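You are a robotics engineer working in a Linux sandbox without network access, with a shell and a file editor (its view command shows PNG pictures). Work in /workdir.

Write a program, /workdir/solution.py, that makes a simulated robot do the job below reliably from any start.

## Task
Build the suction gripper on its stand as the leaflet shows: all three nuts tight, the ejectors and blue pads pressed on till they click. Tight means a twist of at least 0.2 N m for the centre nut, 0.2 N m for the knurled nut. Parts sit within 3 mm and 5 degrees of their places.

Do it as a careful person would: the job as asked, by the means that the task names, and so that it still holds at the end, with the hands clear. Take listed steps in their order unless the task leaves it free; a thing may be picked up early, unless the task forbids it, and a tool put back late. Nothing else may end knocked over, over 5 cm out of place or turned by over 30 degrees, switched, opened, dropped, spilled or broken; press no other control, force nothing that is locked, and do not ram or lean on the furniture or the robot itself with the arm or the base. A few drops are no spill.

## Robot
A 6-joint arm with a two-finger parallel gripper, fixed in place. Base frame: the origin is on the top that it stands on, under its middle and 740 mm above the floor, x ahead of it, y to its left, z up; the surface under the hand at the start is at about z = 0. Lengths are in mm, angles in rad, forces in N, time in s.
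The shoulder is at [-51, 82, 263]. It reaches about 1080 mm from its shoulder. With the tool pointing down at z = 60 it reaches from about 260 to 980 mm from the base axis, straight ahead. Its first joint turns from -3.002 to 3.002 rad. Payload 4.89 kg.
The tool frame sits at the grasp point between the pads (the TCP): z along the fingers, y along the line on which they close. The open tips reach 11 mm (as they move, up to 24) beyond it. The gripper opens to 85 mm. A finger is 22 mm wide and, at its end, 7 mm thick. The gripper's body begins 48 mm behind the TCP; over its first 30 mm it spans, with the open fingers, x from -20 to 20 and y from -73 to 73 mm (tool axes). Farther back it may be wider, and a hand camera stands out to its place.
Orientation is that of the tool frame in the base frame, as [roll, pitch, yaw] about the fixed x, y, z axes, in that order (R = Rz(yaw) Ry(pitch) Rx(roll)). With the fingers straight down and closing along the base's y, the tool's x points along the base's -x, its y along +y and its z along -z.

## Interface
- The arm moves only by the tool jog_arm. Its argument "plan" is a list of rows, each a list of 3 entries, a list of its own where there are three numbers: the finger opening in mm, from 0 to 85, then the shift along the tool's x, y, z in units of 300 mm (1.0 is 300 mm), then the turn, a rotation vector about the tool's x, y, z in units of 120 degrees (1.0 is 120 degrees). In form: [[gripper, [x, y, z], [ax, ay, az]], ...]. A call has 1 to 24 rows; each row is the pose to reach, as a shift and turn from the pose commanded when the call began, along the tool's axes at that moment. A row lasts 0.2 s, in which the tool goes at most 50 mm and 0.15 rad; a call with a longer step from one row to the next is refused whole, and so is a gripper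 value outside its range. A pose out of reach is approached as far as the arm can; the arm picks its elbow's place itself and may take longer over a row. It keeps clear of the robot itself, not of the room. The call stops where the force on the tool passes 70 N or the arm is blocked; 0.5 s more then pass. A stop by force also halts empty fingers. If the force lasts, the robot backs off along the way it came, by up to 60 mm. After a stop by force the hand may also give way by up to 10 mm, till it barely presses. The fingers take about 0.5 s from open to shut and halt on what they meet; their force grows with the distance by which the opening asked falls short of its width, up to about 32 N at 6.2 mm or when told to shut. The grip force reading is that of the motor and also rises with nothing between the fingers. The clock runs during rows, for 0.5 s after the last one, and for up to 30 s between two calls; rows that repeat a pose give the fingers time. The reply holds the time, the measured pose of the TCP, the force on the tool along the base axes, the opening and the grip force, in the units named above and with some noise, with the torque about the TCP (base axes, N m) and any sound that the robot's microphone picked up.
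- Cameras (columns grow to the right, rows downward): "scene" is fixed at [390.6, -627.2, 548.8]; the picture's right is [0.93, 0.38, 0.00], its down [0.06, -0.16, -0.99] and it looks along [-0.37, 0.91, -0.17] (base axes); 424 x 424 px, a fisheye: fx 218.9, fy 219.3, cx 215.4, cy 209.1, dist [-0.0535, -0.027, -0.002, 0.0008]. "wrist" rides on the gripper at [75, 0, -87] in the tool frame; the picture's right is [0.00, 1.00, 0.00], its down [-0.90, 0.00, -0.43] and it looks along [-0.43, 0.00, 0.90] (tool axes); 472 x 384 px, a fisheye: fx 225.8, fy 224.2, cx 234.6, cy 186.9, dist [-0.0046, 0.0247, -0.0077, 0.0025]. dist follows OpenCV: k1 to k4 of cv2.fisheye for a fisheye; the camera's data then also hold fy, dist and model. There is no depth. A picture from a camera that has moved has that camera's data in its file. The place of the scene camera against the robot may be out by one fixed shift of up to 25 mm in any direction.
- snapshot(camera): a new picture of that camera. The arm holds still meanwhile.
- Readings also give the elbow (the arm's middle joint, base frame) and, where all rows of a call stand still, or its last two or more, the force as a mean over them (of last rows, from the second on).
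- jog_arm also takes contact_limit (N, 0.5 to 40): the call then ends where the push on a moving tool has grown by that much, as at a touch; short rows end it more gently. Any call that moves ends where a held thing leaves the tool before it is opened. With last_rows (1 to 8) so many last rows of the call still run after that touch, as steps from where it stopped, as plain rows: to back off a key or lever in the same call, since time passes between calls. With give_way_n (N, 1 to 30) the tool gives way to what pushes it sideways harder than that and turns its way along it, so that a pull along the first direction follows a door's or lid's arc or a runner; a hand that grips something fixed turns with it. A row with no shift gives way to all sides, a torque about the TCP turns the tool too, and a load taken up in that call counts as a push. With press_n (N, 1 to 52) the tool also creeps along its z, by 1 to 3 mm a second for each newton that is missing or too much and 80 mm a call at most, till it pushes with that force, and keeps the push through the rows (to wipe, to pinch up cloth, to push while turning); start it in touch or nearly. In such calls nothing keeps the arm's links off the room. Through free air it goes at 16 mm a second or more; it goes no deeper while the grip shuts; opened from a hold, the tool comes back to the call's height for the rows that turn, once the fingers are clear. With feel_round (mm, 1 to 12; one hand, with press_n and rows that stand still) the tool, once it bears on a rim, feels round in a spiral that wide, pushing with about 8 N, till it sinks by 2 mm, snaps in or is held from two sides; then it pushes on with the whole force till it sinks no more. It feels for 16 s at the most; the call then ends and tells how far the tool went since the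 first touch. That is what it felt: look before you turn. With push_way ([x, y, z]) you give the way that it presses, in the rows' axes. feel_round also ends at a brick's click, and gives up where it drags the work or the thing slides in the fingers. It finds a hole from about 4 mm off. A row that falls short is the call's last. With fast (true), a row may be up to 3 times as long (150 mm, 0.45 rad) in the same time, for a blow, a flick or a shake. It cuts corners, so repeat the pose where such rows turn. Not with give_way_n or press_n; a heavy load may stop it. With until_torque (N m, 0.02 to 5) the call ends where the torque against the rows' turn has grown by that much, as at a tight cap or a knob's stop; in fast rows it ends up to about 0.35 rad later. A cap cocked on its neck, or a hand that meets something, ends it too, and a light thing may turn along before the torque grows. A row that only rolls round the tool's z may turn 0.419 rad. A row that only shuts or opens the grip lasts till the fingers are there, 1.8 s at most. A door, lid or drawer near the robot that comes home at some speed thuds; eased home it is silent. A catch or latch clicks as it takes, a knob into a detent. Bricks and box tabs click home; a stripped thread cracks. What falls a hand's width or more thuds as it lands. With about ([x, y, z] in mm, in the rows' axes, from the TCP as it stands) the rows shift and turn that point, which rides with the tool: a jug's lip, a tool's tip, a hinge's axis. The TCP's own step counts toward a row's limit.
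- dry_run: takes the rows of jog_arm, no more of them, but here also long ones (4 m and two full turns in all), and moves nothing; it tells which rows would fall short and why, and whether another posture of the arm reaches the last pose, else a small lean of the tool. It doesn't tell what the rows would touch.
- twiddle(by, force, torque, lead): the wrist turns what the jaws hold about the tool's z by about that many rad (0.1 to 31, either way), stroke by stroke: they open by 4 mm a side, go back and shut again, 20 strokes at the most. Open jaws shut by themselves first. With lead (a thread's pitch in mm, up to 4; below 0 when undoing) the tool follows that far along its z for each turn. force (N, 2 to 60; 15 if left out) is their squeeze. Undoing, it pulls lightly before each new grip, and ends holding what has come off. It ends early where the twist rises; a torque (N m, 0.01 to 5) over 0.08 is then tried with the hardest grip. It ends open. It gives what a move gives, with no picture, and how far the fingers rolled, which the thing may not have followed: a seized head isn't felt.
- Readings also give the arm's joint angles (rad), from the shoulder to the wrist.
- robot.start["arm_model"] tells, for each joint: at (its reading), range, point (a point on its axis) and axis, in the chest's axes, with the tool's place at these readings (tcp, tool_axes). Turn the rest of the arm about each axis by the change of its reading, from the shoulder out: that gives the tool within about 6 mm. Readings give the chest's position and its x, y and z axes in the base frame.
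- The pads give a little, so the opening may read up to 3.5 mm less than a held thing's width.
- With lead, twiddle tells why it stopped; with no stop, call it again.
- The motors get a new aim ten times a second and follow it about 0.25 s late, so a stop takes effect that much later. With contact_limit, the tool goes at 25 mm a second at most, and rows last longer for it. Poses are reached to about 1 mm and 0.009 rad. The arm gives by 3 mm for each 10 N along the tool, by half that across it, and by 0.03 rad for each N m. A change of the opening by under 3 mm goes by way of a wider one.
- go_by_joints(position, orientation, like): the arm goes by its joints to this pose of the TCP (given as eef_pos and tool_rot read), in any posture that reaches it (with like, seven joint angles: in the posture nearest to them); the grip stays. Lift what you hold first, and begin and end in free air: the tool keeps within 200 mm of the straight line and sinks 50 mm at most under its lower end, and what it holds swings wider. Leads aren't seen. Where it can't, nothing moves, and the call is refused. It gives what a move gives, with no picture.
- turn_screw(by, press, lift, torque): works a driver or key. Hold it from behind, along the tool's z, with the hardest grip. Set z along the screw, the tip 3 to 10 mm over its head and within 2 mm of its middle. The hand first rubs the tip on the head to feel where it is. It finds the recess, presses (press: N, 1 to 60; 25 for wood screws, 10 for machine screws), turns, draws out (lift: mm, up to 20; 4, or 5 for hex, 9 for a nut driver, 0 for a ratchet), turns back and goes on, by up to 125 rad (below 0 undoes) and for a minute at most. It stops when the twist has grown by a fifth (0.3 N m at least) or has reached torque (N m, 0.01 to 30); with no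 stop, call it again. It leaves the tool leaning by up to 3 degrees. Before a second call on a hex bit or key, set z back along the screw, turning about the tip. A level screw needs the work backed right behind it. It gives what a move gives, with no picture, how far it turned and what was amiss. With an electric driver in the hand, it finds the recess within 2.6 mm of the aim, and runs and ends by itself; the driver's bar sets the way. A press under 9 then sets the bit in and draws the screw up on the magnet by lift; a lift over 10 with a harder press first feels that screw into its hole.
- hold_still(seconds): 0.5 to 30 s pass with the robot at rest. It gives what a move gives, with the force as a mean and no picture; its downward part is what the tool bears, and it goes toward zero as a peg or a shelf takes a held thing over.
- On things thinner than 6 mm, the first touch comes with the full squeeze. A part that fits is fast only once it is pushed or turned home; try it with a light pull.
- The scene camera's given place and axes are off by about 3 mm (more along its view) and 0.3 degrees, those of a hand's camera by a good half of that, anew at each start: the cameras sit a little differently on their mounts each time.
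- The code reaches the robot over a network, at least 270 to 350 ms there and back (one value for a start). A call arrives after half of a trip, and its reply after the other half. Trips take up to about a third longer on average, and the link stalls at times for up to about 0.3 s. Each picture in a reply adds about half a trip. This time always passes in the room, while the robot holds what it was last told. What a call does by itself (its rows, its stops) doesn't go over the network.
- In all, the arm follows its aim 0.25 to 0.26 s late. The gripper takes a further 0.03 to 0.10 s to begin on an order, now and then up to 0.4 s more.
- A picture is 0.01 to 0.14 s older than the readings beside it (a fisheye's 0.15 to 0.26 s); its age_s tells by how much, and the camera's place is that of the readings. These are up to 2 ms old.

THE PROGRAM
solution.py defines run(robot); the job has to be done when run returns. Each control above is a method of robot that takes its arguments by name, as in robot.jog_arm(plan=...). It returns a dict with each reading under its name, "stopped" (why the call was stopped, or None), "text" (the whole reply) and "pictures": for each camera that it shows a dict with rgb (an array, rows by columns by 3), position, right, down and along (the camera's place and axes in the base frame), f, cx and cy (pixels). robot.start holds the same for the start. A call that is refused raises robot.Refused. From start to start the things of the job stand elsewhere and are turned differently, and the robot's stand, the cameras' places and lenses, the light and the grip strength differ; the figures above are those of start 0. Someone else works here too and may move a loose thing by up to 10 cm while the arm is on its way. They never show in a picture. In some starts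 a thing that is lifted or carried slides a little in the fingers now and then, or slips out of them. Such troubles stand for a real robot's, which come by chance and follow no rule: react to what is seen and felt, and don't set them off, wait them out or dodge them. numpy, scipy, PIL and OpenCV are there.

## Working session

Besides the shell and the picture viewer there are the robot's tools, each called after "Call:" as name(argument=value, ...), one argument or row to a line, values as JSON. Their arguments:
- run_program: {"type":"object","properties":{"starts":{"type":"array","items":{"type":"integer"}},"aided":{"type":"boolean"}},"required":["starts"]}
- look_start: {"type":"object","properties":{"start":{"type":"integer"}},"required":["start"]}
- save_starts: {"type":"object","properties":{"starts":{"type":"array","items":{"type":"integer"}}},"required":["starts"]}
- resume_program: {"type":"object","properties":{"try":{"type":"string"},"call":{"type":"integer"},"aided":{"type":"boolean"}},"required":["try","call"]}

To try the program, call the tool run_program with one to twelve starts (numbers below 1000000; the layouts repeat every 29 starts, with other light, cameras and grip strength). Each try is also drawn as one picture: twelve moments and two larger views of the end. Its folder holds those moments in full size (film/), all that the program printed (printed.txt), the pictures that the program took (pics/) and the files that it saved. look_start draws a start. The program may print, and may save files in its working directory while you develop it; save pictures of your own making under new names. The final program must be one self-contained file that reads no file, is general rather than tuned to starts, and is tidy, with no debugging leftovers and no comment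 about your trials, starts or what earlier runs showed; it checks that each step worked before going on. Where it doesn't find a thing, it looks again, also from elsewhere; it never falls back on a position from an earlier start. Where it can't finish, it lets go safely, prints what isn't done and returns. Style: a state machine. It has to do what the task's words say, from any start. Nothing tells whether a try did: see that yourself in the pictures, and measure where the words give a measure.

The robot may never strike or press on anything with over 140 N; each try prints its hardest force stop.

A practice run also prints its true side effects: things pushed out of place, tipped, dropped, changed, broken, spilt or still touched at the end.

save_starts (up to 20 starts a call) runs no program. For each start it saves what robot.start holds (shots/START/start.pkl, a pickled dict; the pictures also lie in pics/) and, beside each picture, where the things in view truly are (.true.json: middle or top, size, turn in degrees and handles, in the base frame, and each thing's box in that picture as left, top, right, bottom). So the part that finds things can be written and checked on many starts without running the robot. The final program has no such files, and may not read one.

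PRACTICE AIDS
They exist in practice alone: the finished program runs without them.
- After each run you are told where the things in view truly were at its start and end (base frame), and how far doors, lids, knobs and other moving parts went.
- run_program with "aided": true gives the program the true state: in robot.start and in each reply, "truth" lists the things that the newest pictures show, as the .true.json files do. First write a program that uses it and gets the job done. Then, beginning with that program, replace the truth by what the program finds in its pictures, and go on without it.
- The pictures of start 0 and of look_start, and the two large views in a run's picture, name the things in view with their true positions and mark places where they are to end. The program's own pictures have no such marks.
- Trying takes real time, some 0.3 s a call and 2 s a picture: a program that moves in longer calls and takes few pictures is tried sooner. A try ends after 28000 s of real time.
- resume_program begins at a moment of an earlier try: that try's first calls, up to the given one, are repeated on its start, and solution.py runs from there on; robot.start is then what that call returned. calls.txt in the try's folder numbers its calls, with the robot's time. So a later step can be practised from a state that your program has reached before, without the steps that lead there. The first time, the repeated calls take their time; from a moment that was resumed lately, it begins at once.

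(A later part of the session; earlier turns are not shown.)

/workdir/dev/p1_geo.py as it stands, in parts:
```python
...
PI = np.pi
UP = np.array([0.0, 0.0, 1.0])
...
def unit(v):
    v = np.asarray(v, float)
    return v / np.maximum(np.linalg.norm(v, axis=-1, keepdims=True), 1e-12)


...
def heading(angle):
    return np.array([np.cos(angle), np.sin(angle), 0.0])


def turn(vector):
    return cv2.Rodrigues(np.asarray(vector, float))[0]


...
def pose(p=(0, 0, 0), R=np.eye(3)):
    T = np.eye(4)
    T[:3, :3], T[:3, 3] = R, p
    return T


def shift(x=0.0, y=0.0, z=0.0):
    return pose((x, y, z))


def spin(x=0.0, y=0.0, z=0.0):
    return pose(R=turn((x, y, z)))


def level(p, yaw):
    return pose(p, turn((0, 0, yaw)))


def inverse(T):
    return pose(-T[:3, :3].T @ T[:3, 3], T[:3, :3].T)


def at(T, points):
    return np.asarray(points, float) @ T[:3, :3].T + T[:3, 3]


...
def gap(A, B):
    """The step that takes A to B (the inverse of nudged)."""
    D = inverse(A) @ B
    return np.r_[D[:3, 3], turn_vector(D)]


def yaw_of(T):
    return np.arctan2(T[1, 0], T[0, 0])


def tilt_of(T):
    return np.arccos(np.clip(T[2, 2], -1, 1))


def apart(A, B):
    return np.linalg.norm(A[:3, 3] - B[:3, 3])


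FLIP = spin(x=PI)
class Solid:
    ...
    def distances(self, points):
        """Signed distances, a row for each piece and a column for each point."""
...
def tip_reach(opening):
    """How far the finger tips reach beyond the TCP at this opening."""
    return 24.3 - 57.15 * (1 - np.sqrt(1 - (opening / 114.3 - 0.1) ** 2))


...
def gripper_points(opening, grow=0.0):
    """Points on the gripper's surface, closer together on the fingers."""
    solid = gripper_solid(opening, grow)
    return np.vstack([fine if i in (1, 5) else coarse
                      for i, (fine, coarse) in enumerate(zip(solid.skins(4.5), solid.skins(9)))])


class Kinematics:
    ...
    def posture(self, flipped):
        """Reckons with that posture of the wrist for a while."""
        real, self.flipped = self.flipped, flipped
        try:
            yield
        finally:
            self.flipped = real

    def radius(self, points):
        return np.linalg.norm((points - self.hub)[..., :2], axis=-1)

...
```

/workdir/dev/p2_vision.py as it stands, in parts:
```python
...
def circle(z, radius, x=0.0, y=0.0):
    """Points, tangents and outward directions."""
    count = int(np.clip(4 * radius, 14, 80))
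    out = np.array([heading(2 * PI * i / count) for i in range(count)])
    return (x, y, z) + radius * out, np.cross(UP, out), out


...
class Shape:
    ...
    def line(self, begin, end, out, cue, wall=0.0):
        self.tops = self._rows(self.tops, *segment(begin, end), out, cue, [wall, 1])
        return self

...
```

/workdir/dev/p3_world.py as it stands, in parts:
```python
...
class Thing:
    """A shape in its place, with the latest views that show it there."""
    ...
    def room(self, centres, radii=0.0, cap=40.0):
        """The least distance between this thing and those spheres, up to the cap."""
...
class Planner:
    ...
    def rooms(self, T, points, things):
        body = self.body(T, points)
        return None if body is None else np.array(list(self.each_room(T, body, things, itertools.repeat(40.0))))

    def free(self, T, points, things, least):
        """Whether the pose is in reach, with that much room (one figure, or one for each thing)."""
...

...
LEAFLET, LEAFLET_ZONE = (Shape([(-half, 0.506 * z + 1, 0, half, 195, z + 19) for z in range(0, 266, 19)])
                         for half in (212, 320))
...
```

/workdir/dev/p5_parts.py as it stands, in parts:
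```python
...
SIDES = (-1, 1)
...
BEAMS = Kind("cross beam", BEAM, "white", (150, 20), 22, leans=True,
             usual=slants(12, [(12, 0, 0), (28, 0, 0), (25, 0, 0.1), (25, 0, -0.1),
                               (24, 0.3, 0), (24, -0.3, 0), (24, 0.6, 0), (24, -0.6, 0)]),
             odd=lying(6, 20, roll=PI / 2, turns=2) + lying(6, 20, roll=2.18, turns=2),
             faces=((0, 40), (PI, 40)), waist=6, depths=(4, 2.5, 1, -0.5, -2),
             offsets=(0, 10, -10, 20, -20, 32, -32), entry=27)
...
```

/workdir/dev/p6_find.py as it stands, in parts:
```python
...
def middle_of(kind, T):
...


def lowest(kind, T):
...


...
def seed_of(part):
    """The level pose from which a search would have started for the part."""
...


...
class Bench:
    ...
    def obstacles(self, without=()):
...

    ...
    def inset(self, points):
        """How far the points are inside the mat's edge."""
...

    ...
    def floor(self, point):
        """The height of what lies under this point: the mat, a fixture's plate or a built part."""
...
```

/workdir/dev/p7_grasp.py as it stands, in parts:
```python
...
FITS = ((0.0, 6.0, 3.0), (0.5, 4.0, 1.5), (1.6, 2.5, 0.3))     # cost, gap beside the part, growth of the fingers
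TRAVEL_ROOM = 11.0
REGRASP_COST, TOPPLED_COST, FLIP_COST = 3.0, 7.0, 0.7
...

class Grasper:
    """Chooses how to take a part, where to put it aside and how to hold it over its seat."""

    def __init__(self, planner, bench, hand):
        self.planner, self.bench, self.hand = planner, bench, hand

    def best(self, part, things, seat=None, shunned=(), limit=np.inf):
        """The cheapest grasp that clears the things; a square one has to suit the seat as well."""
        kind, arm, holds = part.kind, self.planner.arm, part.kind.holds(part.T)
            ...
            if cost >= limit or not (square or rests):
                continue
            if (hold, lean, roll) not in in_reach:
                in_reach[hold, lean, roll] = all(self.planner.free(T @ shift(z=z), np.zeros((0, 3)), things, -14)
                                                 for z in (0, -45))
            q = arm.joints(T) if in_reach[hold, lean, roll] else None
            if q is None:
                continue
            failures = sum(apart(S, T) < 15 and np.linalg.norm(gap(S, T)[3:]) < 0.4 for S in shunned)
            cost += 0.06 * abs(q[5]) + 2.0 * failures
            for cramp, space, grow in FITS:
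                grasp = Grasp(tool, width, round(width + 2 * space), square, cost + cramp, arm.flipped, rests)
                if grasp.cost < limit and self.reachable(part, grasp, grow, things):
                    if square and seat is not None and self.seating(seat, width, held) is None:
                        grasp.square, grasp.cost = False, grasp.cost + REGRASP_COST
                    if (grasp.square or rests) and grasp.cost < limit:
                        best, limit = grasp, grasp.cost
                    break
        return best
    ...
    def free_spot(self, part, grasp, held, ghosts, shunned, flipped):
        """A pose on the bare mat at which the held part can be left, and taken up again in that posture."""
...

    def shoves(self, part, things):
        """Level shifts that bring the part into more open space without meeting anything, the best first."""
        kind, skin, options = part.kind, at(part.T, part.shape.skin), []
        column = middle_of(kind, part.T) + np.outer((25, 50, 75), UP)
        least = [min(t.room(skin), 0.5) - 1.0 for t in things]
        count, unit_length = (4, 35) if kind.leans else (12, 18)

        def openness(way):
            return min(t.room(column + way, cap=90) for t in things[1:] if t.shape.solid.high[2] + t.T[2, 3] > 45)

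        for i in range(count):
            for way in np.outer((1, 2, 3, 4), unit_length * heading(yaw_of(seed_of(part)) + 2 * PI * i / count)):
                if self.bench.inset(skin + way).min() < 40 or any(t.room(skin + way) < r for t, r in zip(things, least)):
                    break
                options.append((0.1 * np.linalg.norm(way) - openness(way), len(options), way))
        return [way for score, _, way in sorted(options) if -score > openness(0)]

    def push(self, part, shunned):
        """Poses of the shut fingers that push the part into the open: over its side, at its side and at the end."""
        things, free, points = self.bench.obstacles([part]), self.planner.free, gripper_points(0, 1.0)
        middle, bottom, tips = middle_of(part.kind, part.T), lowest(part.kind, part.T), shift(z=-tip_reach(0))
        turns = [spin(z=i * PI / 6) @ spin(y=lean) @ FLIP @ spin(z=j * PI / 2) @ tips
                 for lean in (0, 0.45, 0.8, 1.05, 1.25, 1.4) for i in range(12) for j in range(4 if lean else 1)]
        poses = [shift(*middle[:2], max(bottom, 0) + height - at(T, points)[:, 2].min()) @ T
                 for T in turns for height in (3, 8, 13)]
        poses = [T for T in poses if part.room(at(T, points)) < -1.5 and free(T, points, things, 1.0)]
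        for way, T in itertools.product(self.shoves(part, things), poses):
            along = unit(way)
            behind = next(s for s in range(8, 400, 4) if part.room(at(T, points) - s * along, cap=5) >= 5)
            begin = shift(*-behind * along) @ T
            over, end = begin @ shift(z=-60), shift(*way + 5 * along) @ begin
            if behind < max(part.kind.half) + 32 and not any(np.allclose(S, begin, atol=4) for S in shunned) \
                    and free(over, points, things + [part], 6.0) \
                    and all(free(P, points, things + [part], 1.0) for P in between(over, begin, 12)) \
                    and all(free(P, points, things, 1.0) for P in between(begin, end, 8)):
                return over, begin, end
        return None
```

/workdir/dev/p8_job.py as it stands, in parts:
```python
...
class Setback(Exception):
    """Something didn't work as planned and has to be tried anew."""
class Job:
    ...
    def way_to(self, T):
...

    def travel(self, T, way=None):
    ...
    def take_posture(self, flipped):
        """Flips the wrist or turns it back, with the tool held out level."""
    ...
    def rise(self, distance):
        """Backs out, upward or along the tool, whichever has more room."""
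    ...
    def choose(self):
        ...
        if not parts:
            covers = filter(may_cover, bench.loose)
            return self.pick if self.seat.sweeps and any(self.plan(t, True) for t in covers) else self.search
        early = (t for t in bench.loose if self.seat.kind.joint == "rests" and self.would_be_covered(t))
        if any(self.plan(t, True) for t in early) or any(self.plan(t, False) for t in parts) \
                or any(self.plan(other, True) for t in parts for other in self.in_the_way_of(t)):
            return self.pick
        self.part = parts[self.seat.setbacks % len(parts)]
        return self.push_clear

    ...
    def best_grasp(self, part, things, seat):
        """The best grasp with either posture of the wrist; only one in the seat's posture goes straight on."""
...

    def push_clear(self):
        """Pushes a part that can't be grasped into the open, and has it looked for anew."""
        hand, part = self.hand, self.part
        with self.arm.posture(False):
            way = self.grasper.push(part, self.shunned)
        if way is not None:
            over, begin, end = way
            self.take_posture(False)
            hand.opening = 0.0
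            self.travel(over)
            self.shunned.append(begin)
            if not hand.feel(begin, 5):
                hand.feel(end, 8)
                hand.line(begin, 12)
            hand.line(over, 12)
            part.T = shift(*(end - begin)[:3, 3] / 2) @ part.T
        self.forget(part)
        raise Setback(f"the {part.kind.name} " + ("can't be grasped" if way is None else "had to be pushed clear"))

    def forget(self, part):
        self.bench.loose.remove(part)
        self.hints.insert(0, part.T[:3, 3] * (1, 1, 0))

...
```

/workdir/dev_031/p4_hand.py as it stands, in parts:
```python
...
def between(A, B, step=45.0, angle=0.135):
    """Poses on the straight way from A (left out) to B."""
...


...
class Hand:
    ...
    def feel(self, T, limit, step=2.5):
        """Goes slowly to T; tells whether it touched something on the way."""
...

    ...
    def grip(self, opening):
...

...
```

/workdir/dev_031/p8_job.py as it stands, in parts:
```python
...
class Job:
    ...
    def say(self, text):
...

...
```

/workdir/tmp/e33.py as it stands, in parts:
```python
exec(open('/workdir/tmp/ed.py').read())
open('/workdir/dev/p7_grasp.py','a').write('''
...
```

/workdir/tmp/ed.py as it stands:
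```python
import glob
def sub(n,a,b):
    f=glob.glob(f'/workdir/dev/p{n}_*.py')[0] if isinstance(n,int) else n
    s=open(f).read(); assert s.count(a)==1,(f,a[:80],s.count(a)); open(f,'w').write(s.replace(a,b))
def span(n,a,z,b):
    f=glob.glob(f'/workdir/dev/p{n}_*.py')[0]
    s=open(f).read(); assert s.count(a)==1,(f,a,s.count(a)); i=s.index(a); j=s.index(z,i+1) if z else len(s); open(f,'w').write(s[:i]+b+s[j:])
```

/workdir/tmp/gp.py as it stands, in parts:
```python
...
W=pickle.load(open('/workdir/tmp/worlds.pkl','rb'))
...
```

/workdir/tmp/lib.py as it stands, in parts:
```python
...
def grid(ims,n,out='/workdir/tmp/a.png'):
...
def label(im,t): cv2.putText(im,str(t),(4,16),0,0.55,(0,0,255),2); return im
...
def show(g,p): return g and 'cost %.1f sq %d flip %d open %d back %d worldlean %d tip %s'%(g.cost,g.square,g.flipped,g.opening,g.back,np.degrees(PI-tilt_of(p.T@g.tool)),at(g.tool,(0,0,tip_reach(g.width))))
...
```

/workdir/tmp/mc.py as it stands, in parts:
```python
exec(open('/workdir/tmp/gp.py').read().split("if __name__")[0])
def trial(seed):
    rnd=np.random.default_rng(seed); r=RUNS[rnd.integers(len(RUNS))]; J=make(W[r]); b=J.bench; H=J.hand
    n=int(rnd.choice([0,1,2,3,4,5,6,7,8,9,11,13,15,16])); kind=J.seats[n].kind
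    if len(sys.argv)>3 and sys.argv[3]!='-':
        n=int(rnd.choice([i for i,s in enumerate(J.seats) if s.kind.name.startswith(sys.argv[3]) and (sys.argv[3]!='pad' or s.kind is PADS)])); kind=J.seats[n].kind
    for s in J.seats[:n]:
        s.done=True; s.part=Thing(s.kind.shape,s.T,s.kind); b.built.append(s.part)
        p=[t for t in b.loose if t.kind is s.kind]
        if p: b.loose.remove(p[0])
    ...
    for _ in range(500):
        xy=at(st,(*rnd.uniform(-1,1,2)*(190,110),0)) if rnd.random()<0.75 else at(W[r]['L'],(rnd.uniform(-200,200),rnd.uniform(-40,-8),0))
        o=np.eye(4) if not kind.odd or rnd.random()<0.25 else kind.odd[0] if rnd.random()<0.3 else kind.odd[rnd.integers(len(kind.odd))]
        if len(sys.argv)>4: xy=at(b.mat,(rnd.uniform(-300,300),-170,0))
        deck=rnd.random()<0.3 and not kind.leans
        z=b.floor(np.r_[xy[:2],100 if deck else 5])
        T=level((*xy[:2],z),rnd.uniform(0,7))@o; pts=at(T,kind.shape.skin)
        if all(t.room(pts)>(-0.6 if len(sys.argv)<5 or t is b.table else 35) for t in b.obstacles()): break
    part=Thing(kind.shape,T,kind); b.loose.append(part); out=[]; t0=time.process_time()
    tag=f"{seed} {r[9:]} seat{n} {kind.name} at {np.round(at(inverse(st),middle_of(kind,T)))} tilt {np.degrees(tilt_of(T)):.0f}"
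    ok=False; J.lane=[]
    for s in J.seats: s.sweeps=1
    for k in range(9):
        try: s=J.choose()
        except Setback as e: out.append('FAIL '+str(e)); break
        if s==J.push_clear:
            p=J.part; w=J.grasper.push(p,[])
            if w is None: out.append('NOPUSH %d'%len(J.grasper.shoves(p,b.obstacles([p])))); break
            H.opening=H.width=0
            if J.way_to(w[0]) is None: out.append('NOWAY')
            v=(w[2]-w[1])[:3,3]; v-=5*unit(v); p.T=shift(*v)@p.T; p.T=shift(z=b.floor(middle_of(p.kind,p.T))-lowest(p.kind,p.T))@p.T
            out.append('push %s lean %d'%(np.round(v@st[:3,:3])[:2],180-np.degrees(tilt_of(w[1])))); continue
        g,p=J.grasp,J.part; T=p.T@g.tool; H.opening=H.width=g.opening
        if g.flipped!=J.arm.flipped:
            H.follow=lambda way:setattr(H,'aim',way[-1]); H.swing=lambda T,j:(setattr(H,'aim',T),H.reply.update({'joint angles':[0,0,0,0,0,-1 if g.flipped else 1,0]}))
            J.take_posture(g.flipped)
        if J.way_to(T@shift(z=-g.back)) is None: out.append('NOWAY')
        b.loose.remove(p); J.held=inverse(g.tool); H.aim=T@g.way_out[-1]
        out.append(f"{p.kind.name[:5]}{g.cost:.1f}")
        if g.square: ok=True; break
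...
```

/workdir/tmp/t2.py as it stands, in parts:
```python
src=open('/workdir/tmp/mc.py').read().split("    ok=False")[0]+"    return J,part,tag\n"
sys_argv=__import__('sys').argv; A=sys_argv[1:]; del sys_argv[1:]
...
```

```bash
cd /workdir; export OMP_NUM_THREADS=1; cat > tmp/e34.py <<'E'
exec(open('/workdir/tmp/ed.py').read())
span(7,"        middle, bottom, tips = ","        poses = [T for T in poses if part.room",'''        middle, bottom = middle_of(part.kind, part.T), max(lowest(part.kind, part.T), 0)
        turns = [spin(z=i * PI / 12) @ spin(y=lean) @ FLIP @ spin(z=j * PI / 2) @ shift(z=-tip_reach(0) - short)
                 for lean in (0, 0.45, 0.62, 0.8, 0.92, 1.05, 1.25) for short in (0, 8)
                 for i in range(24) for j in range(4 if lean else 1)]
        poses = [shift(*middle[:2], bottom + height - at(T, points)[:, 2].min()) @ T
                 for T in turns for height in (3, 8, 13)]
''')
sub(7,"(4, 35) if kind.leans else (12, 18)","(4, 35) if kind.leans else (12, 14)")
sub(7,"free(over, points, things + [part], 6.0)","free(over, points, things + [part], 3.0)")
E
python3 tmp/e34.py; time timeout 550 python3 tmp/mc.py l $(cat tmp/bad.txt) 2>&1 | cut -c1-250 | head -40
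```

```text
BAD  38 7 seat6 knurled nut at [84. 30.  4.] tilt 180 ['NOPUSH 1'] cpu 4
BAD  46 16 seat15 pad at [-86.  27.   5.] tilt 180 ['NOPUSH 5'] cpu 4
BAD  49 1 seat5 knurled nut at [-41.  27.  14.] tilt 180 ['NOPUSH 19'] cpu 9
BAD  74 6 seat15 pad at [65. 40. 20.] tilt 73 ['NOPUSH 16'] cpu 3
ok   67 23 seat5 knurled nut at [  5. -45.  22.] tilt 41 ['push [-46. -33.] lean 35', 'knurl4.4', '9>40', 'knurl0.0'] cpu 13
BAD  101 9 seat16 pad at [109.  24.  12.] tilt 88 ['NOPUSH 13'] cpu 2
BAD  86 28 seat8 ejector at [ 43. -29.  19.] tilt 90 ['NOPUSH 16'] cpu 8
BAD  120 10 seat13 pad at [-95.  37.  10.] tilt 73 ['NOPUSH 16'] cpu 2
ok   121 8 seat8 ejector at [122.  17.   8.] tilt 90 ['pad0.0', '0>0', 'eject15.1', '68>68', 'eject5.7', '29>60', 'eject2.0'] cpu 5
ok   117 4 seat15 pad at [ 36. -33.  20.] tilt 88 ['push [-47. -30.] lean 45', 'push [ 50. -26.] lean 25', 'pad5.8', '19>68', 'pad0.1'] cpu 13
BAD  137 15 seat15 pad at [-25.  29.  20.] tilt 73 ['NOPUSH 20'] cpu 3
BAD  133 16 seat16 pad at [-53.  17.  16.] tilt 180 ['NOPUSH 18'] cpu 6
ok   140 19 seat9 pad at [ 80. -57.   9.] tilt 88 ['push [-17. -53.] lean 45', 'pad11.6', '0>0', 'pad5.9', '19>68', 'pad0.0'] cpu 3
BAD  148 2 seat8 ejector at [91. 37.  8.] tilt 90 ['NOPUSH 3'] cpu 2
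BAD  160 1 seat7 ejector at [-54.  31.  19.] tilt 90 ['NOPUSH 18'] cpu 4
ok   208 26 seat16 pad at [-109.   13.   10.] tilt 88 ['push [ 18. -53.] lean 71', 'pad15.0', '58>58', 'pad5.9', '19>68', 'pad0.0'] cpu 8
ok   211 5 seat6 knurled nut at [-110.   31.   12.] tilt 41 ['push [-26.  50.] lean 60', 'knurl1.7'] cpu 6
BAD  213 5 seat9 pad at [-34. -25.  20.] tilt 73 ['NOPUSH 19'] cpu 4
BAD  210 8 seat11 pad at [-32.  26.  25.] tilt 0 ['NOPUSH 19'] cpu 7
BAD  216 32 seat15 pad at [-59.  18.  20.] tilt 73 ['NOPUSH 23'] cpu 2
BAD  217 22 seat15 pad at [91. 32.  9.] tilt 73 ['NOPUSH 7'] cpu 2
ok   234 14 seat13 pad at [-84. -41.   9.] tilt 88 ['push [ 16. -54.] lean 60', 'pad12.2', '10>10', 'pad5.9', '19>68', 'pad0.0'] cpu 10
BAD  221 11 seat6 knurled nut at [153.  38.  12.] tilt 41 ['push [ 40. -14.] lean 35', 'NOPUSH 0'] cpu 12
real	1m7.640s
user	2m11.852s
sys	0m0.103s
```

```bash
cd /workdir; export OMP_NUM_THREADS=1; cp dev/p7_grasp.py tmp/p7_push.py; cat > tmp/e35.py <<'E'
exec(open('/workdir/tmp/ed.py').read())
span(7,"    def push(self, part, shunned):",None,'''    def rough_grasps(self, part, things):
        """Poses and openings with the part between the fingers anyhow, the most upright first."""
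        kind, skin, free = part.kind, at(part.T, part.shape.skin), self.planner.free
        middle, bottom = middle_of(kind, part.T), max(skin[:, 2].min(), 0)
        along = part.T[:3, int(kind.half[1] > kind.half[0])] * max(kind.half)
        places = [middle + share * along for share in ((0, 0.3, -0.3, 0.6, -0.6, 0.9, -0.9) if kind.leans else (0,))]
        for lean, place, short, height, i in itertools.product((0, 0.45, 0.62, -0.62, 0.8, -0.8, 0.92, -0.92, 1.05, 1.25),
                                                               places, (0, 7), (2, 7, 13), range(24)):
            tips = spin(z=i * PI / 12) @ spin(y=-lean) @ FLIP @ shift(z=4 - short)
            tips = shift(*place[:2], bottom + height + 11 * abs(np.sin(lean)) - tips[2, 3]) @ tips
            x, y, z = at(inverse(tips), skin).T
            y = y[(np.abs(x) < 12) & (z < 0)]
            if len(y) > 7 and 8 < np.ptp(y) < 70:
                opening = round(np.ptp(y)) + 9
                T = tips @ shift(0, (y.min() + y.max()) / 2, -tip_reach(opening - 15))
                points = gripper_points(opening, 0.5)
                if all(free(T @ shift(z=-back), points, things + [part], 1 + back / 30) for back in range(0, 61, 12)):
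                    yield T, opening

    def drag(self, part, shunned):
        """A rough grasp and a shift that drags the part into the open, as (pose, opening, shift), or None."""
        things = self.bench.obstacles([part])
        ways, best = self.shoves(part, things), None
        for T, opening in itertools.islice(self.rough_grasps(part, things), 150):
            if not any(apart(S, T) < 15 and np.linalg.norm(gap(S, T)[3:]) < 0.3 for S in shunned):
                for i, way in enumerate(ways):
                    if all(self.planner.free(P, gripper_points(opening, 0.5), things, 1.0)
                           for P in between(T, shift(*way) @ T, 8) + [shift(*way) @ T @ shift(z=-50)]):
                        ways, best = ways[:max(i - 2, 0)], (T, opening, way)
                        break
            if not ways:
                break
        return best
''')
sub('/workdir/tmp/mc.py',"w=J.grasper.push(p,[])","w=J.grasper.drag(p,[])")
sub('/workdir/tmp/mc.py',"H.opening=H.width=0","H.opening=H.width=w[1]")
sub('/workdir/tmp/mc.py',"J.way_to(w[0])","J.way_to(w[0]@shift(z=-60))")
sub('/workdir/tmp/mc.py',"v=(w[2]-w[1])[:3,3]; v-=5*unit(v);","v=w[2];")
sub('/workdir/tmp/mc.py',"tilt_of(w[1])","tilt_of(w[0])")
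sub(7,"(12, 14)","(12, 18)")
E
python3 tmp/e35.py; time timeout 550 python3 tmp/mc.py l $(cat tmp/bad.txt) 2>&1 | cut -c1-250 | head -40
```

```text
BAD  38 7 seat6 knurled nut at [84. 30.  4.] tilt 180 ['NOPUSH 2'] cpu 2
BAD  46 16 seat15 pad at [-86.  27.   5.] tilt 180 ['NOPUSH 5'] cpu 3
ok   67 23 seat5 knurled nut at [  5. -45.  22.] tilt 41 ['push [  7. -72.] lean 25', 'knurl3.6', '9>31', 'knurl0.0'] cpu 3
BAD  74 6 seat15 pad at [65. 40. 20.] tilt 73 ['NOPUSH 17'] cpu 2
BAD  49 1 seat5 knurled nut at [-41.  27.  14.] tilt 180 ['NOPUSH 19'] cpu 7
ok   86 28 seat8 ejector at [ 43. -29.  19.] tilt 90 ['push [  4. -72.] lean 60', 'eject11.0', '9>9', 'eject5.7', '29>60', 'eject0.2'] cpu 5
ok   101 9 seat16 pad at [109.  24.  12.] tilt 88 ['push [18. 70.] lean 52', 'pad5.9', '19>68', 'pad0.0'] cpu 3
BAD  120 10 seat13 pad at [-95.  37.  10.] tilt 73 ['NOPUSH 17'] cpu 1
ok   117 4 seat15 pad at [ 36. -33.  20.] tilt 88 ['push [  3. -72.] lean 45', 'pad5.8', '19>68', 'pad0.1'] cpu 3
ok   121 8 seat8 ejector at [122.  17.   8.] tilt 90 ['pad0.0', '0>0', 'eject15.1', '68>68', 'eject5.7', '29>60', 'eject2.0'] cpu 6
BAD  133 16 seat16 pad at [-53.  17.  16.] tilt 180 ['NOPUSH 21'] cpu 5
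BAD  137 15 seat15 pad at [-25.  29.  20.] tilt 73 ['NOPUSH 18'] cpu 2
BAD  148 2 seat8 ejector at [91. 37.  8.] tilt 90 ['NOPUSH 6'] cpu 1
BAD  160 1 seat7 ejector at [-54.  31.  19.] tilt 90 ['NOPUSH 18'] cpu 2
ok   140 19 seat9 pad at [ 80. -57.   9.] tilt 88 ['push [-16. -51.] lean 25', 'pad11.6', '0>0', 'pad5.9', '19>68', 'pad0.0'] cpu 6
ok   211 5 seat6 knurled nut at [-110.   31.   12.] tilt 41 ['push [-64. -33.] lean 71', 'knurl4.9', '21>59', 'knurl0.0'] cpu 4
ok   208 26 seat16 pad at [-109.   13.   10.] tilt 88 ['push [-68. -23.] lean 60', 'pad15.4', '48>48', 'pad6.9', '19>68', 'pad0.0'] cpu 4
ok   213 5 seat9 pad at [-34. -25.  20.] tilt 73 ['push [ 14. -71.] lean 60', 'pad6.2', '29>44', 'pad0.0'] cpu 3
BAD  216 32 seat15 pad at [-59.  18.  20.] tilt 73 ['NOPUSH 23'] cpu 2
BAD  217 22 seat15 pad at [91. 32.  9.] tilt 73 ['NOPUSH 5'] cpu 1
BAD  210 8 seat11 pad at [-32.  26.  25.] tilt 0 ['NOPUSH 20'] cpu 6
ok   221 11 seat6 knurled nut at [153.  38.  12.] tilt 41 ['push [24. 68.] lean 25', 'knurl4.0', '0>41', 'knurl0.0'] cpu 2
ok   234 14 seat13 pad at [-84. -41.   9.] tilt 88 ['push [ 21. -69.] lean 35', 'pad12.2', '0>0', 'pad5.9', '19>68', 'pad0.0'] cpu 2
real	0m37.965s
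user	1m14.802s
sys	0m0.080s
```

```bash
cd /workdir; export OMP_NUM_THREADS=1; cat > tmp/e36.py <<'E'
exec(open('/workdir/tmp/ed.py').read())
sub(7,"1 + back / 30) for back in range(0, 61, 12))","1 + back / 30) for back in (0, 12, 24, 36))")
sub(7,"T @ shift(z=-50)]","T @ shift(z=-24)]")
sub(7,"(0, 0.45, 0.62, -0.62, 0.8, -0.8, 0.92, -0.92, 1.05, 1.25)","leans")
sub(7,"        for lean, place, short, height, i in itertools.product(leans,\n                                                               places,","        leans = sorted({side * lean for lean in (0, 0.25, *np.arange(0.4, 1.3, 0.1)) for side in SIDES}, key=abs)\n        for lean, place, short, height, i in itertools.product(leans, places,")
sub('/workdir/tmp/mc.py',"shift(z=-60)) is None","shift(z=-36)) is None")
E
python3 tmp/e36.py; time timeout 550 python3 tmp/mc.py l $(cat tmp/bad.txt) 2>&1 | cut -c1-250 | head -40
```

```text
BAD  38 7 seat6 knurled nut at [84. 30.  4.] tilt 180 ['NOPUSH 2'] cpu 3
BAD  46 16 seat15 pad at [-86.  27.   5.] tilt 180 ['NOPUSH 5'] cpu 4
ok   67 23 seat5 knurled nut at [  5. -45.  22.] tilt 41 ['push [  7. -72.] lean 14', 'knurl3.6', '9>31', 'knurl0.0'] cpu 2
BAD  74 6 seat15 pad at [65. 40. 20.] tilt 73 ['NOPUSH 17'] cpu 3
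BAD  49 1 seat5 knurled nut at [-41.  27.  14.] tilt 180 ['NOPUSH 19'] cpu 8
ok   86 28 seat8 ejector at [ 43. -29.  19.] tilt 90 ['push [  4. -72.] lean 57', 'eject11.0', '9>9', 'eject5.7', '29>60', 'eject0.2'] cpu 3
ok   117 4 seat15 pad at [ 36. -33.  20.] tilt 88 ['push [  3. -72.] lean 45', 'pad5.8', '19>68', 'pad0.1'] cpu 3
ok   101 9 seat16 pad at [109.  24.  12.] tilt 88 ['push [-19.  69.] lean 51', 'pad13.3', '19>19', 'pad7.5', '48>38', 'pad0.0'] cpu 7
ok   121 8 seat8 ejector at [122.  17.   8.] tilt 90 ['pad0.0', '0>0', 'eject15.1', '68>68', 'eject5.7', '29>60', 'eject2.0'] cpu 5
BAD  120 10 seat13 pad at [-95.  37.  10.] tilt 73 ['NOWAY', 'push [14. 11.] lean 51', 'push [-5. 36.] lean 28', 'pad16.8', '17>17', 'pad6.2', '9>63', 'pad0.0'] cpu 11
BAD  133 16 seat16 pad at [-53.  17.  16.] tilt 180 ['NOPUSH 21'] cpu 5
BAD  137 15 seat15 pad at [-25.  29.  20.] tilt 73 ['NOPUSH 18'] cpu 3
ok   140 19 seat9 pad at [ 80. -57.   9.] tilt 88 ['push [-16. -51.] lean 14', 'pad11.6', '0>0', 'pad5.9', '19>68', 'pad0.0'] cpu 2
BAD  160 1 seat7 ejector at [-54.  31.  19.] tilt 90 ['NOPUSH 18'] cpu 3
ok   148 2 seat8 ejector at [91. 37.  8.] tilt 90 ['push [70. 15.] lean 40', 'eject12.4', '29>29', 'eject5.6', '29>60', 'eject0.1'] cpu 8
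ok   208 26 seat16 pad at [-109.   13.   10.] tilt 88 ['push [-68. -23.] lean 57', 'pad15.4', '48>48', 'pad6.9', '19>68', 'pad0.0'] cpu 5
ok   211 5 seat6 knurled nut at [-110.   31.   12.] tilt 41 ['push [-72.   3.] lean 68', 'knurl5.5', '19>60', 'knurl0.1'] cpu 5
BAD  210 8 seat11 pad at [-32.  26.  25.] tilt 0 ['NOPUSH 20'] cpu 8
ok   213 5 seat9 pad at [-34. -25.  20.] tilt 73 ['push [ 14. -71.] lean 57', 'pad6.2', '29>44', 'pad0.0'] cpu 4
BAD  216 32 seat15 pad at [-59.  18.  20.] tilt 73 ['NOPUSH 23'] cpu 3
BAD  217 22 seat15 pad at [91. 32.  9.] tilt 73 ['NOPUSH 5'] cpu 2
ok   234 14 seat13 pad at [-84. -41.   9.] tilt 88 ['push [ 21. -69.] lean 34', 'pad12.2', '0>0', 'pad5.9', '19>68', 'pad0.0'] cpu 3
ok   221 11 seat6 knurled nut at [153.  38.  12.] tilt 41 ['push [24. 68.] lean 22', 'knurl4.0', '0>41', 'knurl0.0'] cpu 4
real	0m52.776s
user	1m44.385s
sys	0m0.067s
```

```bash
cd /workdir; export OMP_NUM_THREADS=1; cat > tmp/t3.py <<'E'
src=open('/workdir/tmp/mc.py').read().split("    ok=False")[0]+"    return J,part,tag\n"
sys_argv=__import__('sys').argv; A=sys_argv[1:]; del sys_argv[1:]
exec(src)
import collections
for seed in map(int,A[0].split(',')):
    J,part,tag=trial(seed); things=J.bench.obstacles([part]); st=J.bench.fixtures[0].T
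    G=list(J.grasper.rough_grasps(part,things))
    mid=middle_of(part.kind,part.T); C=collections.Counter(); good=[]; op=round(2*part.kind.half[0])+9; points=gripper_points(op,0.5)
    for lean in np.arange(0.2,1.35,0.1):
      for i in range(24):
        for j in range(8):
          for back in (-2,4):
            T=spin(z=yaw_of(st)+i*PI/12)@spin(y=lean)@FLIP@spin(z=j*PI/4)@shift(z=-tip_reach(op)-back)
            T=shift(*mid[:2],max(lowest(part.kind,part.T),0)+2-at(T,points)[:,2].min())@T
            hand=min(t.room(at(T,points)) for t in things)
            if hand<1: C['hand']+=1; continue
            r=J.planner.rooms(T,points,things)
            if r is None: C['reach']+=1; continue
            if r.min()<1: t=things[r.argmin()]; C['arm:'+(t.kind.name if t.kind else 'table' if t is things[0] else 'leaflet' if t.shape is LEAFLET else 'furn')]+=1; continue
            b=next((b for b in range(6,100,6) if not J.planner.free(T@shift(z=-b),points,things,1)),100)
            good.append((int(np.degrees(lean)),i*15,j*45,back,b))
    print(tag,len(G),dict(C),len(good),good[:10])
E
python3 tmp/t3.py 38,46,74,49,133,137,160,210,216,217 | cut -c1-480
```

```text
38 7 seat6 knurled nut at [84. 30.  4.] tilt 180 1 {'hand': 4489, 'arm:leaflet': 34, 'reach': 67, 'arm:table': 11, 'arm:pad plate': 6} 1 [(63, 0, 180, 4, 90)]
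46 16 seat15 pad at [-86.  27.   5.] tilt 180 0 {'hand': 4453, 'reach': 124, 'arm:leaflet': 20, 'arm:cross beam': 1, 'arm:pad': 7, 'arm:table': 1} 2 [(45, 90, 45, 4, 54), (51, 60, 45, 4, 36)]
74 6 seat15 pad at [65. 40. 20.] tilt 73 0 {'hand': 4204, 'arm:pad': 52, 'arm:leaflet': 199, 'reach': 118, 'arm:ejector': 12, 'arm:pad plate': 1, 'arm:table': 10} 12 [(28, 105, 180, 4, 6), (34, 75, 90, 4, 100), (34, 75, 270, 4, 100), (34, 90, 90, -2, 48), (34, 90, 90, 4, 42), (34, 90, 270, -2, 100), (34, 90, 270, 4, 100), (34, 90, 315, -2, 18), (34, 90, 315, 4, 6), (57, 45, 315, 4, 12)]
49 1 seat5 knurled nut at [-41.  27.  14.] tilt 180 0 {'hand': 4460, 'reach': 84, 'arm:leaflet': 61, 'arm:pad plate': 2} 1 [(51, 120, 225, 4, 100)]
133 16 seat16 pad at [-53.  17.  16.] tilt 180 0 {'hand': 4527, 'arm:pad': 3, 'reach': 59, 'arm:leaflet': 14} 5 [(51, 75, 90, 4, 6), (51, 75, 270, 4, 6), (51, 105, 90, 4, 6), (57, 60, 135, 4, 12), (57, 60, 315, 4, 12)]
137 15 seat15 pad at [-25.  29.  20.] tilt 73 0 {'hand': 4489, 'arm:leaflet': 32, 'reach': 80, 'arm:pad': 1} 6 [(34, 75, 135, 4, 100), (34, 75, 315, 4, 100), (40, 75, 135, 4, 100), (40, 75, 315, 4, 96), (40, 90, 135, 4, 100), (40, 90, 315, 4, 100)]
160 1 seat7 ejector at [-54.  31.  19.] tilt 90 0 {'hand': 4303, 'arm:leaflet': 130, 'reach': 157, 'arm:pad plate': 4, 'arm:cross beam': 1} 13 [(34, 60, 135, -2, 100), (34, 60, 135, 4, 100), (34, 60, 315, -2, 100), (34, 60, 315, 4, 100), (34, 105, 45, -2, 12), (34, 105, 45, 4, 78), (34, 105, 225, -2, 12), (34, 105, 225, 4, 100), (40, 60, 135, -2, 100), (40, 60, 135, 4, 100)]
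210 8 seat11 pad at [-32.  26.  25.] tilt 0 0 {'hand': 4529, 'arm:leaflet': 27, 'arm:pad plate': 1, 'reach': 51} 0 []
216 32 seat15 pad at [-59.  18.  20.] tilt 73 0 {'hand': 4483, 'arm:leaflet': 47, 'reach': 76, 'arm:table': 2} 0 []
217 22 seat15 pad at [91. 32.  9.] tilt 73 0 {'hand': 4395, 'arm:leaflet': 49, 'reach': 109, 'arm:pad': 6, 'arm:table': 33, 'arm:pad tray': 1, 'arm:pad plate': 10, 'arm:cross beam': 2} 3 [(40, 90, 135, 4, 12), (40, 90, 315, 4, 12), (63, 0, 180, -2, 30)]
```

```bash
cd /workdir; export OMP_NUM_THREADS=1; cat > tmp/e37.py <<'E'
exec(open('/workdir/tmp/ed.py').read())
span(7,"    def shoves(self, part, things):",None,'''    def ways_to_the_open(self, part, things):
        """Level shifts that bring the part farther from tall things without meeting anything, the best first."""
        skin, options = at(part.T, part.shape.skin), []
        column = middle_of(part.kind, part.T) + np.outer((25, 50, 75), UP)
        least = [min(t.room(skin), 0.5) - 1.0 for t in things]
        count, step = (4, 35) if part.kind.leans else (12, 18)

        def openness(way):
            return min(t.room(column + way, cap=90) for t in things if t.shape.solid.high[2] + t.T[2, 3] > 45)

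        for i in range(count):
            for way in np.outer((1, 2, 3, 4), step * heading(yaw_of(seed_of(part)) + 2 * PI * i / count)):
                moved = skin + way
                if self.bench.inset(moved).min() < 40 or any(t.room(moved) < room for t, room in zip(things, least)):
                    break
                options.append((0.1 * np.linalg.norm(way) - openness(way), len(options), way))
        return [way for cost, _, way in sorted(options) if cost < 15 - openness(0)]

    def rough_grasps(self, part, things):
        """Poses and openings with the part anyhow between the fingers, the most upright first."""
        kind, skin, free = part.kind, at(part.T, part.shape.skin), self.planner.free
        middle, bottom = middle_of(kind, part.T), max(skin[:, 2].min(), 0)
        along = part.T[:3, int(kind.half[1] > kind.half[0])] * max(kind.half)
        places = [middle + share * along for share in ((0, 0.3, -0.3, 0.6, -0.6, 0.9, -0.9) if kind.leans else (0,))]
        turns = [spin(z=i * PI / 12) @ spin(y=lean) @ FLIP @ spin(z=j * PI / 4)
                 for lean in (0, *np.arange(0.3, 1.3, 0.1)) for j in (0, 4, 1, 3, 5, 7)[:6 if lean else 1]
                 for i in range(24)]
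        for tips, place, depth, height in itertools.product(turns, places, (4, -3), (2, 7, 13)):
            tips = pose((*(place + depth * tips[:3, 2])[:2], bottom + height + np.abs(tips[2, :2]) @ (11, 22)),
                        tips[:3, :3])
            x, y, z = at(inverse(tips), skin).T
            y = y[(np.abs(x) < 12) & (z < 0)]
            if len(y) > 7 and 10 < np.ptp(y) < 70:
                opening = round(np.ptp(y)) + 9
                T = tips @ shift(0, (y.min() + y.max()) / 2, -tip_reach(opening - 15))
                if all(free(T @ shift(z=-back), gripper_points(opening, 0.5), things + [part], 1 + back / 30)
                       for back in range(0, DRAG_BACK + 1, 12)):
                    yield T, opening

    def drag(self, part, shunned):
        """A rough grasp and a shift that drags the part into the open, as (pose, opening, shift), or None."""
        things = self.bench.obstacles([part])
        ways, best = self.ways_to_the_open(part, things), None
        grasps = (grasp for grasp in self.rough_grasps(part, things) if not failures_at(grasp[0], shunned))
        for T, opening in itertools.islice(grasps, 60 * bool(ways)):
            for i, way in enumerate(ways):
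                poses = between(T, shift(*way) @ T, 8) + [shift(*way) @ T @ shift(z=-DRAG_BACK)]
                if all(self.planner.free(P, gripper_points(opening, 0.5), things, 1.0) for P in poses[::-1]):
                    ways, best = ways[:max(i - 2, 0)], (T, opening, way)
                    break
        return best
''')
sub(7,'''            failures = sum(apart(S, T) < 15 and np.linalg.norm(gap(S, T)[3:]) < 0.4 for S in shunned)
            cost += 0.06 * abs(q[5]) + 2.0 * failures
''','''            cost += 0.06 * abs(q[5]) + 2.0 * failures_at(T, shunned)
''')
sub(7,"class Grasper:",'''def failures_at(T, shunned):
    return sum(apart(S, T) < 15 and np.linalg.norm(gap(S, T)[3:]) < 0.4 for S in shunned)


class Grasper:''')
sub(7,"TRAVEL_ROOM = 11.0","TRAVEL_ROOM, DRAG_BACK = 11.0, 36")
sub(8,"return self.push_clear","return self.drag_clear")
span(8,"    def push_clear(self):","    def forget(self, part):",'''    def drag_clear(self):
        """Drags a part that can't be lifted as it lies into the open, and has it looked for anew."""
        hand, part = self.hand, self.part
        with self.arm.posture(False):
            drag = self.grasper.drag(part, self.shunned)
        if drag is None:
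            self.forget(part)
            raise Setback(f"the {part.kind.name} can't be grasped")
        T, opening, way = drag
        self.shunned.append(T)
        self.take_posture(False)
        hand.opening = opening
        self.travel(T @ shift(z=-DRAG_BACK))
        if not hand.feel(T, 6) or apart(hand.T, T) < 4:
            hand.grip(0)
            hand.feel(shift(*way + 2 * UP) @ T, 12)
            hand.feel(shift(z=-14) @ hand.aim, 3)
            hand.grip(opening)
            part.T = shift(*(hand.T - T)[:2, 3]) @ part.T
        hand.line(hand.aim @ shift(z=-DRAG_BACK), 12)
        self.rise(35)
        self.forget(part)
        self.say(f"dragged the {part.kind.name} toward the open")
        return self.choose

''')
sub('/workdir/tmp/mc.py',"J.push_clear","J.drag_clear")
sub('/workdir/tmp/mc.py',"J.grasper.shoves","J.grasper.ways_to_the_open")
sub('/workdir/tmp/mc.py',"p.T=shift(z=b.floor(middle_of(p.kind,p.T))-lowest(p.kind,p.T))@p.T","p.T=fall(p.kind,p.T,b.obstacles([p])) if p.kind.leans else shift(z=b.floor(middle_of(p.kind,p.T))-lowest(p.kind,p.T))@p.T")
sub('/workdir/tmp/mc.py',"def trial(seed):",'''def fall(kind,T,things,n=500):
    skin=kind.shape.solid.skin(5); com=np.array([0,0,kind.waist+(1.0 if kind is BEAMS else 4.5)]); I=np.linalg.inv(np.eye(3)*((skin-com)**2).sum(1).mean()-(skin-com).T@(skin-com)/len(skin))
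    things=[t for t in things if apart(t.T,T)<t.shape.solid.radius+260]
    for it in range(n):
        T=shift(z=-0.6)@T
        for k in range(5):
            P=at(T,skin); worst=(-0.05,None)
            for t in things:
                if t.room(P,cap=0.0)<worst[0]:
                    L=at(inverse(t.T),P); d=t.shape.solid.distances(L).min(0); i=d.argmin()
                    g=np.array([t.shape.solid.distances(np.array([L[i]+e*0.05,L[i]-e*0.05])).min(0)@(1,-1) for e in np.eye(3)]); worst=(d[i],P[i],t.T[:3,:3]@unit(g))
            if worst[1] is None: break
            d,p,nn=worst; c=at(T,com); W=T[:3,:3]@I@T[:3,:3].T; r=np.cross(p-c,nn); lam=-d/(1+r@W@r)
            T=shift(*c+lam*nn)@pose(R=turn(W@r*lam))@shift(*-c)@T
    return T
def trial(seed):''')
sub('/workdir/tmp/mc.py',"    part=Thing(kind.shape,T,kind);",'''    if kind.leans and os.environ.get('FALL'):
        for _ in range(200):
            f=b.fixtures[rnd.choice([0,0,1,2,3])%len(b.fixtures)]; xy=at(f.T,(*rnd.uniform(-1,1,2)*(150,100),0))
            o=np.eye(4) if rnd.random()<0.5 else kind.odd[rnd.integers(len(kind.odd))]
            T=level((*xy[:2],rnd.choice([25,45,130])),rnd.uniform(0,7))@spin(*rnd.normal(size=3)*0.15)@o; pts=at(T,kind.shape.skin)
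            if all(t.room(pts)>0 for t in b.obstacles()) and b.inset(pts).min()>10: break
        T=fall(kind,T,b.obstacles())
    part=Thing(kind.shape,T,kind);''')
E
python3 tmp/e37.py; time timeout 250 python3 tmp/mc.py l $(cat tmp/bad.txt) 2>&1 | grep -v ^ok | cut -c1-250 | head -40; time FALL=1 timeout 300 python3 tmp/mc.py 0 60 cross > tmp/mc_b.txt 2>&1; grep -c ^ok tmp/mc_b.txt;  grep  'BAD\|push\|rror' tmp/mc_b.txt | cut -c1-250 | head -40
```

```text
BAD  46 16 seat15 pad at [-86.  27.   5.] tilt 180 ['NOPUSH 28'] cpu 5
BAD  49 1 seat5 knurled nut at [-41.  27.  14.] tilt 180 ['NOPUSH 29'] cpu 9
BAD  74 6 seat15 pad at [65. 40. 20.] tilt 73 ['NOPUSH 25'] cpu 5
BAD  120 10 seat13 pad at [-95.  37.  10.] tilt 73 ['NOWAY', 'push [14. 11.] lean 51', 'push [-2. 18.] lean 28', 'push [57. 44.] lean 17', 'pad10.9', '0>0', 'pad8.8', '17>63', 'pad0.0'] cpu 21
BAD  38 7 seat6 knurled nut at [84. 30.  4.] tilt 180 ['push [  1. -18.] lean 63', 'push [-1. 18.] lean 63', 'push [  1. -18.] lean 63', 'push [-1. 18.] lean 63', 'push [  1. -18.] lean 63', 'push [-1. 18.] lean 63', 'push [  1. -18.] lean 63', 'push
BAD  137 15 seat15 pad at [-25.  29.  20.] tilt 73 ['NOPUSH 26'] cpu 5
BAD  133 16 seat16 pad at [-53.  17.  16.] tilt 180 ['NOPUSH 39'] cpu 8
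BAD  210 8 seat11 pad at [-32.  26.  25.] tilt 0 ['NOPUSH 28'] cpu 10
BAD  216 32 seat15 pad at [-59.  18.  20.] tilt 73 ['NOPUSH 42'] cpu 5
BAD  217 22 seat15 pad at [91. 32.  9.] tilt 73 ['NOPUSH 26'] cpu 4
55
BAD  3 24 seat1 cross beam at [-182.  -19.   19.] tilt 125 ['pad3.5', '19>19', 'knurl0.0', '0>0', 'push [ 8. 34.] lean 0', 'push [ -7. -34.] lean 0', 'push [ 7. 34.] lean 0', 'push [ -7. -34.] lean 0', 'push [ 7. 34.] lean 0', 'push [ -6. -34.] lean 
ok   23 1 seat1 cross beam at [-432.  109.   95.] tilt 34 ['eject3.3', '9>9', 'push [-49. -93.] lean 22', 'cross0.4'] cpu 43
BAD  36 11 seat1 cross beam at [402. -32.  28.] tilt 90 ['pad4.4', '29>29', 'eject3.3', '9>9', 'push [ 8. 34.] lean 17', 'push [ -8. -34.] lean 17', 'push [ 8. 34.] lean 17', 'push [ -8. -34.] lean 17', 'push [ 8. 34.] lean 17', 'push [ -8. -34.] lea
BAD  37 5 seat1 cross beam at [-382.   -7.   70.] tilt 90 ['pad3.3', '9>9', 'pad5.1', '38>38', 'eject3.3', '9>9', 'NOPUSH 0'] cpu 53
BAD  52 32 seat1 cross beam at [-413.   75.   14.] tilt 27 ['pad3.5', '19>19', 'pad3.5', '19>19', 'push [-31. -17.] lean 17', 'NOPUSH 0'] cpu 6
BAD  49 1 seat1 cross beam at [460. -44.  19.] tilt 125 ['eject3.3', '9>9', 'push [-6. 35.] lean 17', 'push [-5. 35.] lean 17', 'push [  5. -35.] lean 17', 'push [  5. -35.] lean 17', 'push [-5. 35.] lean 17', 'push [  4. -35.] lean 17', 'push [-4. 3
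real	2m4.448s
user	3m56.229s
sys	0m0.126s

real	3m51.334s
user	7m33.584s
sys	0m0.159s
```

```bash
cd /workdir; export OMP_NUM_THREADS=1; cat > tmp/t4.py <<'E'
src=open('/workdir/tmp/mc.py').read().split("    ok=False")[0]+"    return J,part,tag\n"
exec(src)
def top(J,part,out):
    im=np.full((720,1300,3),255,np.uint8); M=inverse(J.bench.mat)
    for t in J.bench.things()+J.bench.furniture[1:]:
        P=at(M@t.T,t.shape.skin); P=P[P[:,2]<130]
        for p in P: cv2.circle(im,(int(p[0]+650),int(360-p[1])),1,(0,0,255) if t is part else (255,0,0) if t in J.bench.loose else (90,90,90),-1)
    cv2.rectangle(im,(10,10),(1290,710),(0,150,0),1); return cv2.resize(im,None,fx=0.6,fy=0.6,interpolation=cv2.INTER_AREA)
ims=[]
for seed in map(int,sys.argv[2].split(',')):
    J,part,tag=trial(seed); b=J.bench
    g=J.best_grasp(part,b.obstacles([part]),J.seat); g2=J.best_grasp(part,b.obstacles(b.loose),J.seat)
    print(tag,'R',J.arm.radius(part.T[:3,3]).round(),'|',show(g,part),'|',show(g2,part),'spot',g2 and J.free_spot(part,g2,inverse(g2.tool)) is not None, [(t.kind.name,round(t.room(at(part.T,part.shape.skin)),1)) for t in b.things([part]) if t.room(at(part.T,part.shape.skin))<5])
    ims.append(label(top(J,part,0),seed))
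grid(ims,2)
E
FALL=1 python3 tmp/t4.py l 3,36,37,52,49 cross | cut -c1-400
```

```text
Traceback (most recent call last):
  File "/workdir/tmp/t4.py", line 12, in <module>
    g=J.best_grasp(part,b.obstacles([part]),J.seat); g2=J.best_grasp(part,b.obstacles(b.loose),J.seat)
                                            ^^^^^^
AttributeError: 'Job' object has no attribute 'seat'. Did you mean: 'seats'?
```

View /workdir/tmp/a.png

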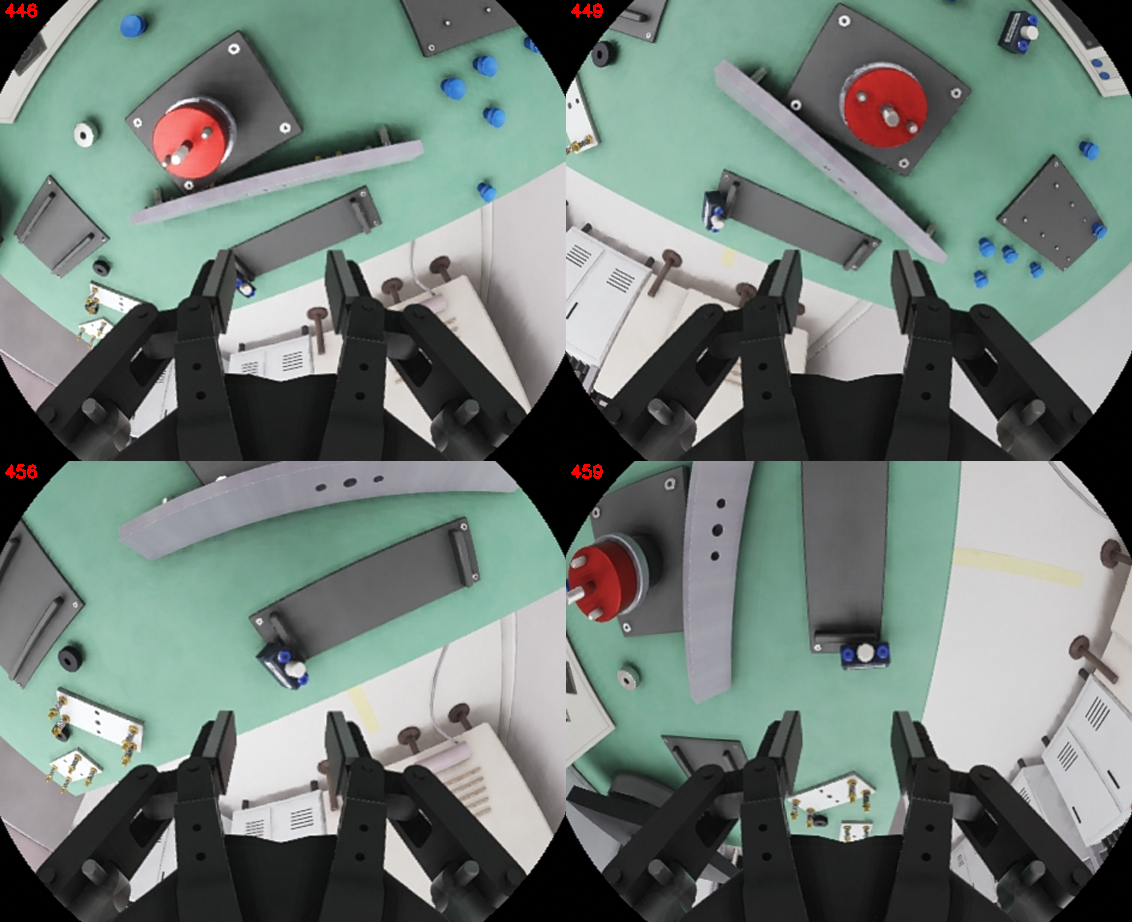

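```bash
cd /workdir; export OMP_NUM_THREADS=1; sed -i 's/J,part,tag=trial(seed); b=J.bench/J,part,tag=trial(seed); b=J.bench; J.seat=next(s for s in J.seats if not s.done)/' tmp/t4.py; FALL=1 python3 tmp/t4.py l 3,36,37,52,49 cross | cut -c1-400
```

```text
3 24 seat1 cross beam at [-182.  -19.   19.] tilt 125 R 379.0 | cost 4.1 sq 0 flip 0 open 24 back 48 worldlean 34 tip [0. 6. 6.] | cost 4.1 sq 0 flip 0 open 24 back 48 worldlean 34 tip [0. 6. 6.] spot True []
36 11 seat1 cross beam at [402. -32.  28.] tilt 90 R 942.0 | None | None spot None [('pad tray', np.float64(0.0))]
37 5 seat1 cross beam at [-382.   -7.   70.] tilt 90 R 227.0 | None | None spot None [('pad plate', np.float64(1.5))]
52 32 seat1 cross beam at [-413.   75.   14.] tilt 27 R 201.0 | None | None spot None [('plate rack', np.float64(-0.8))]
49 1 seat1 cross beam at [460. -44.  19.] tilt 125 R 989.0 | None | None spot None [('pad tray', np.float64(1.2))]
```

```bash
cd /workdir; export OMP_NUM_THREADS=1; sed -e 's/    g=J.best_grasp(part,b.obstacles(\[part\])/    for s in J.seats: s.sweeps=1\n    while J.choose()==J.pick and J.part is not part: g,p=J.grasp,J.part; p.T=p.kind.settled(J.free_spot(p,g,inverse(g.tool)))\n&/' tmp/t4.py > tmp/t5.py; FALL=1 python3 tmp/t5.py l 3 cross | cut -c1-400
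```

```text
3 24 seat1 cross beam at [-182.  -19.   19.] tilt 125 R 379.0 | cost 5.4 sq 0 flip 0 open 24 back 48 worldlean 34 tip [20.  6.  6.] | cost 5.4 sq 0 flip 0 open 24 back 48 worldlean 34 tip [20.  6.  6.] spot False []
```

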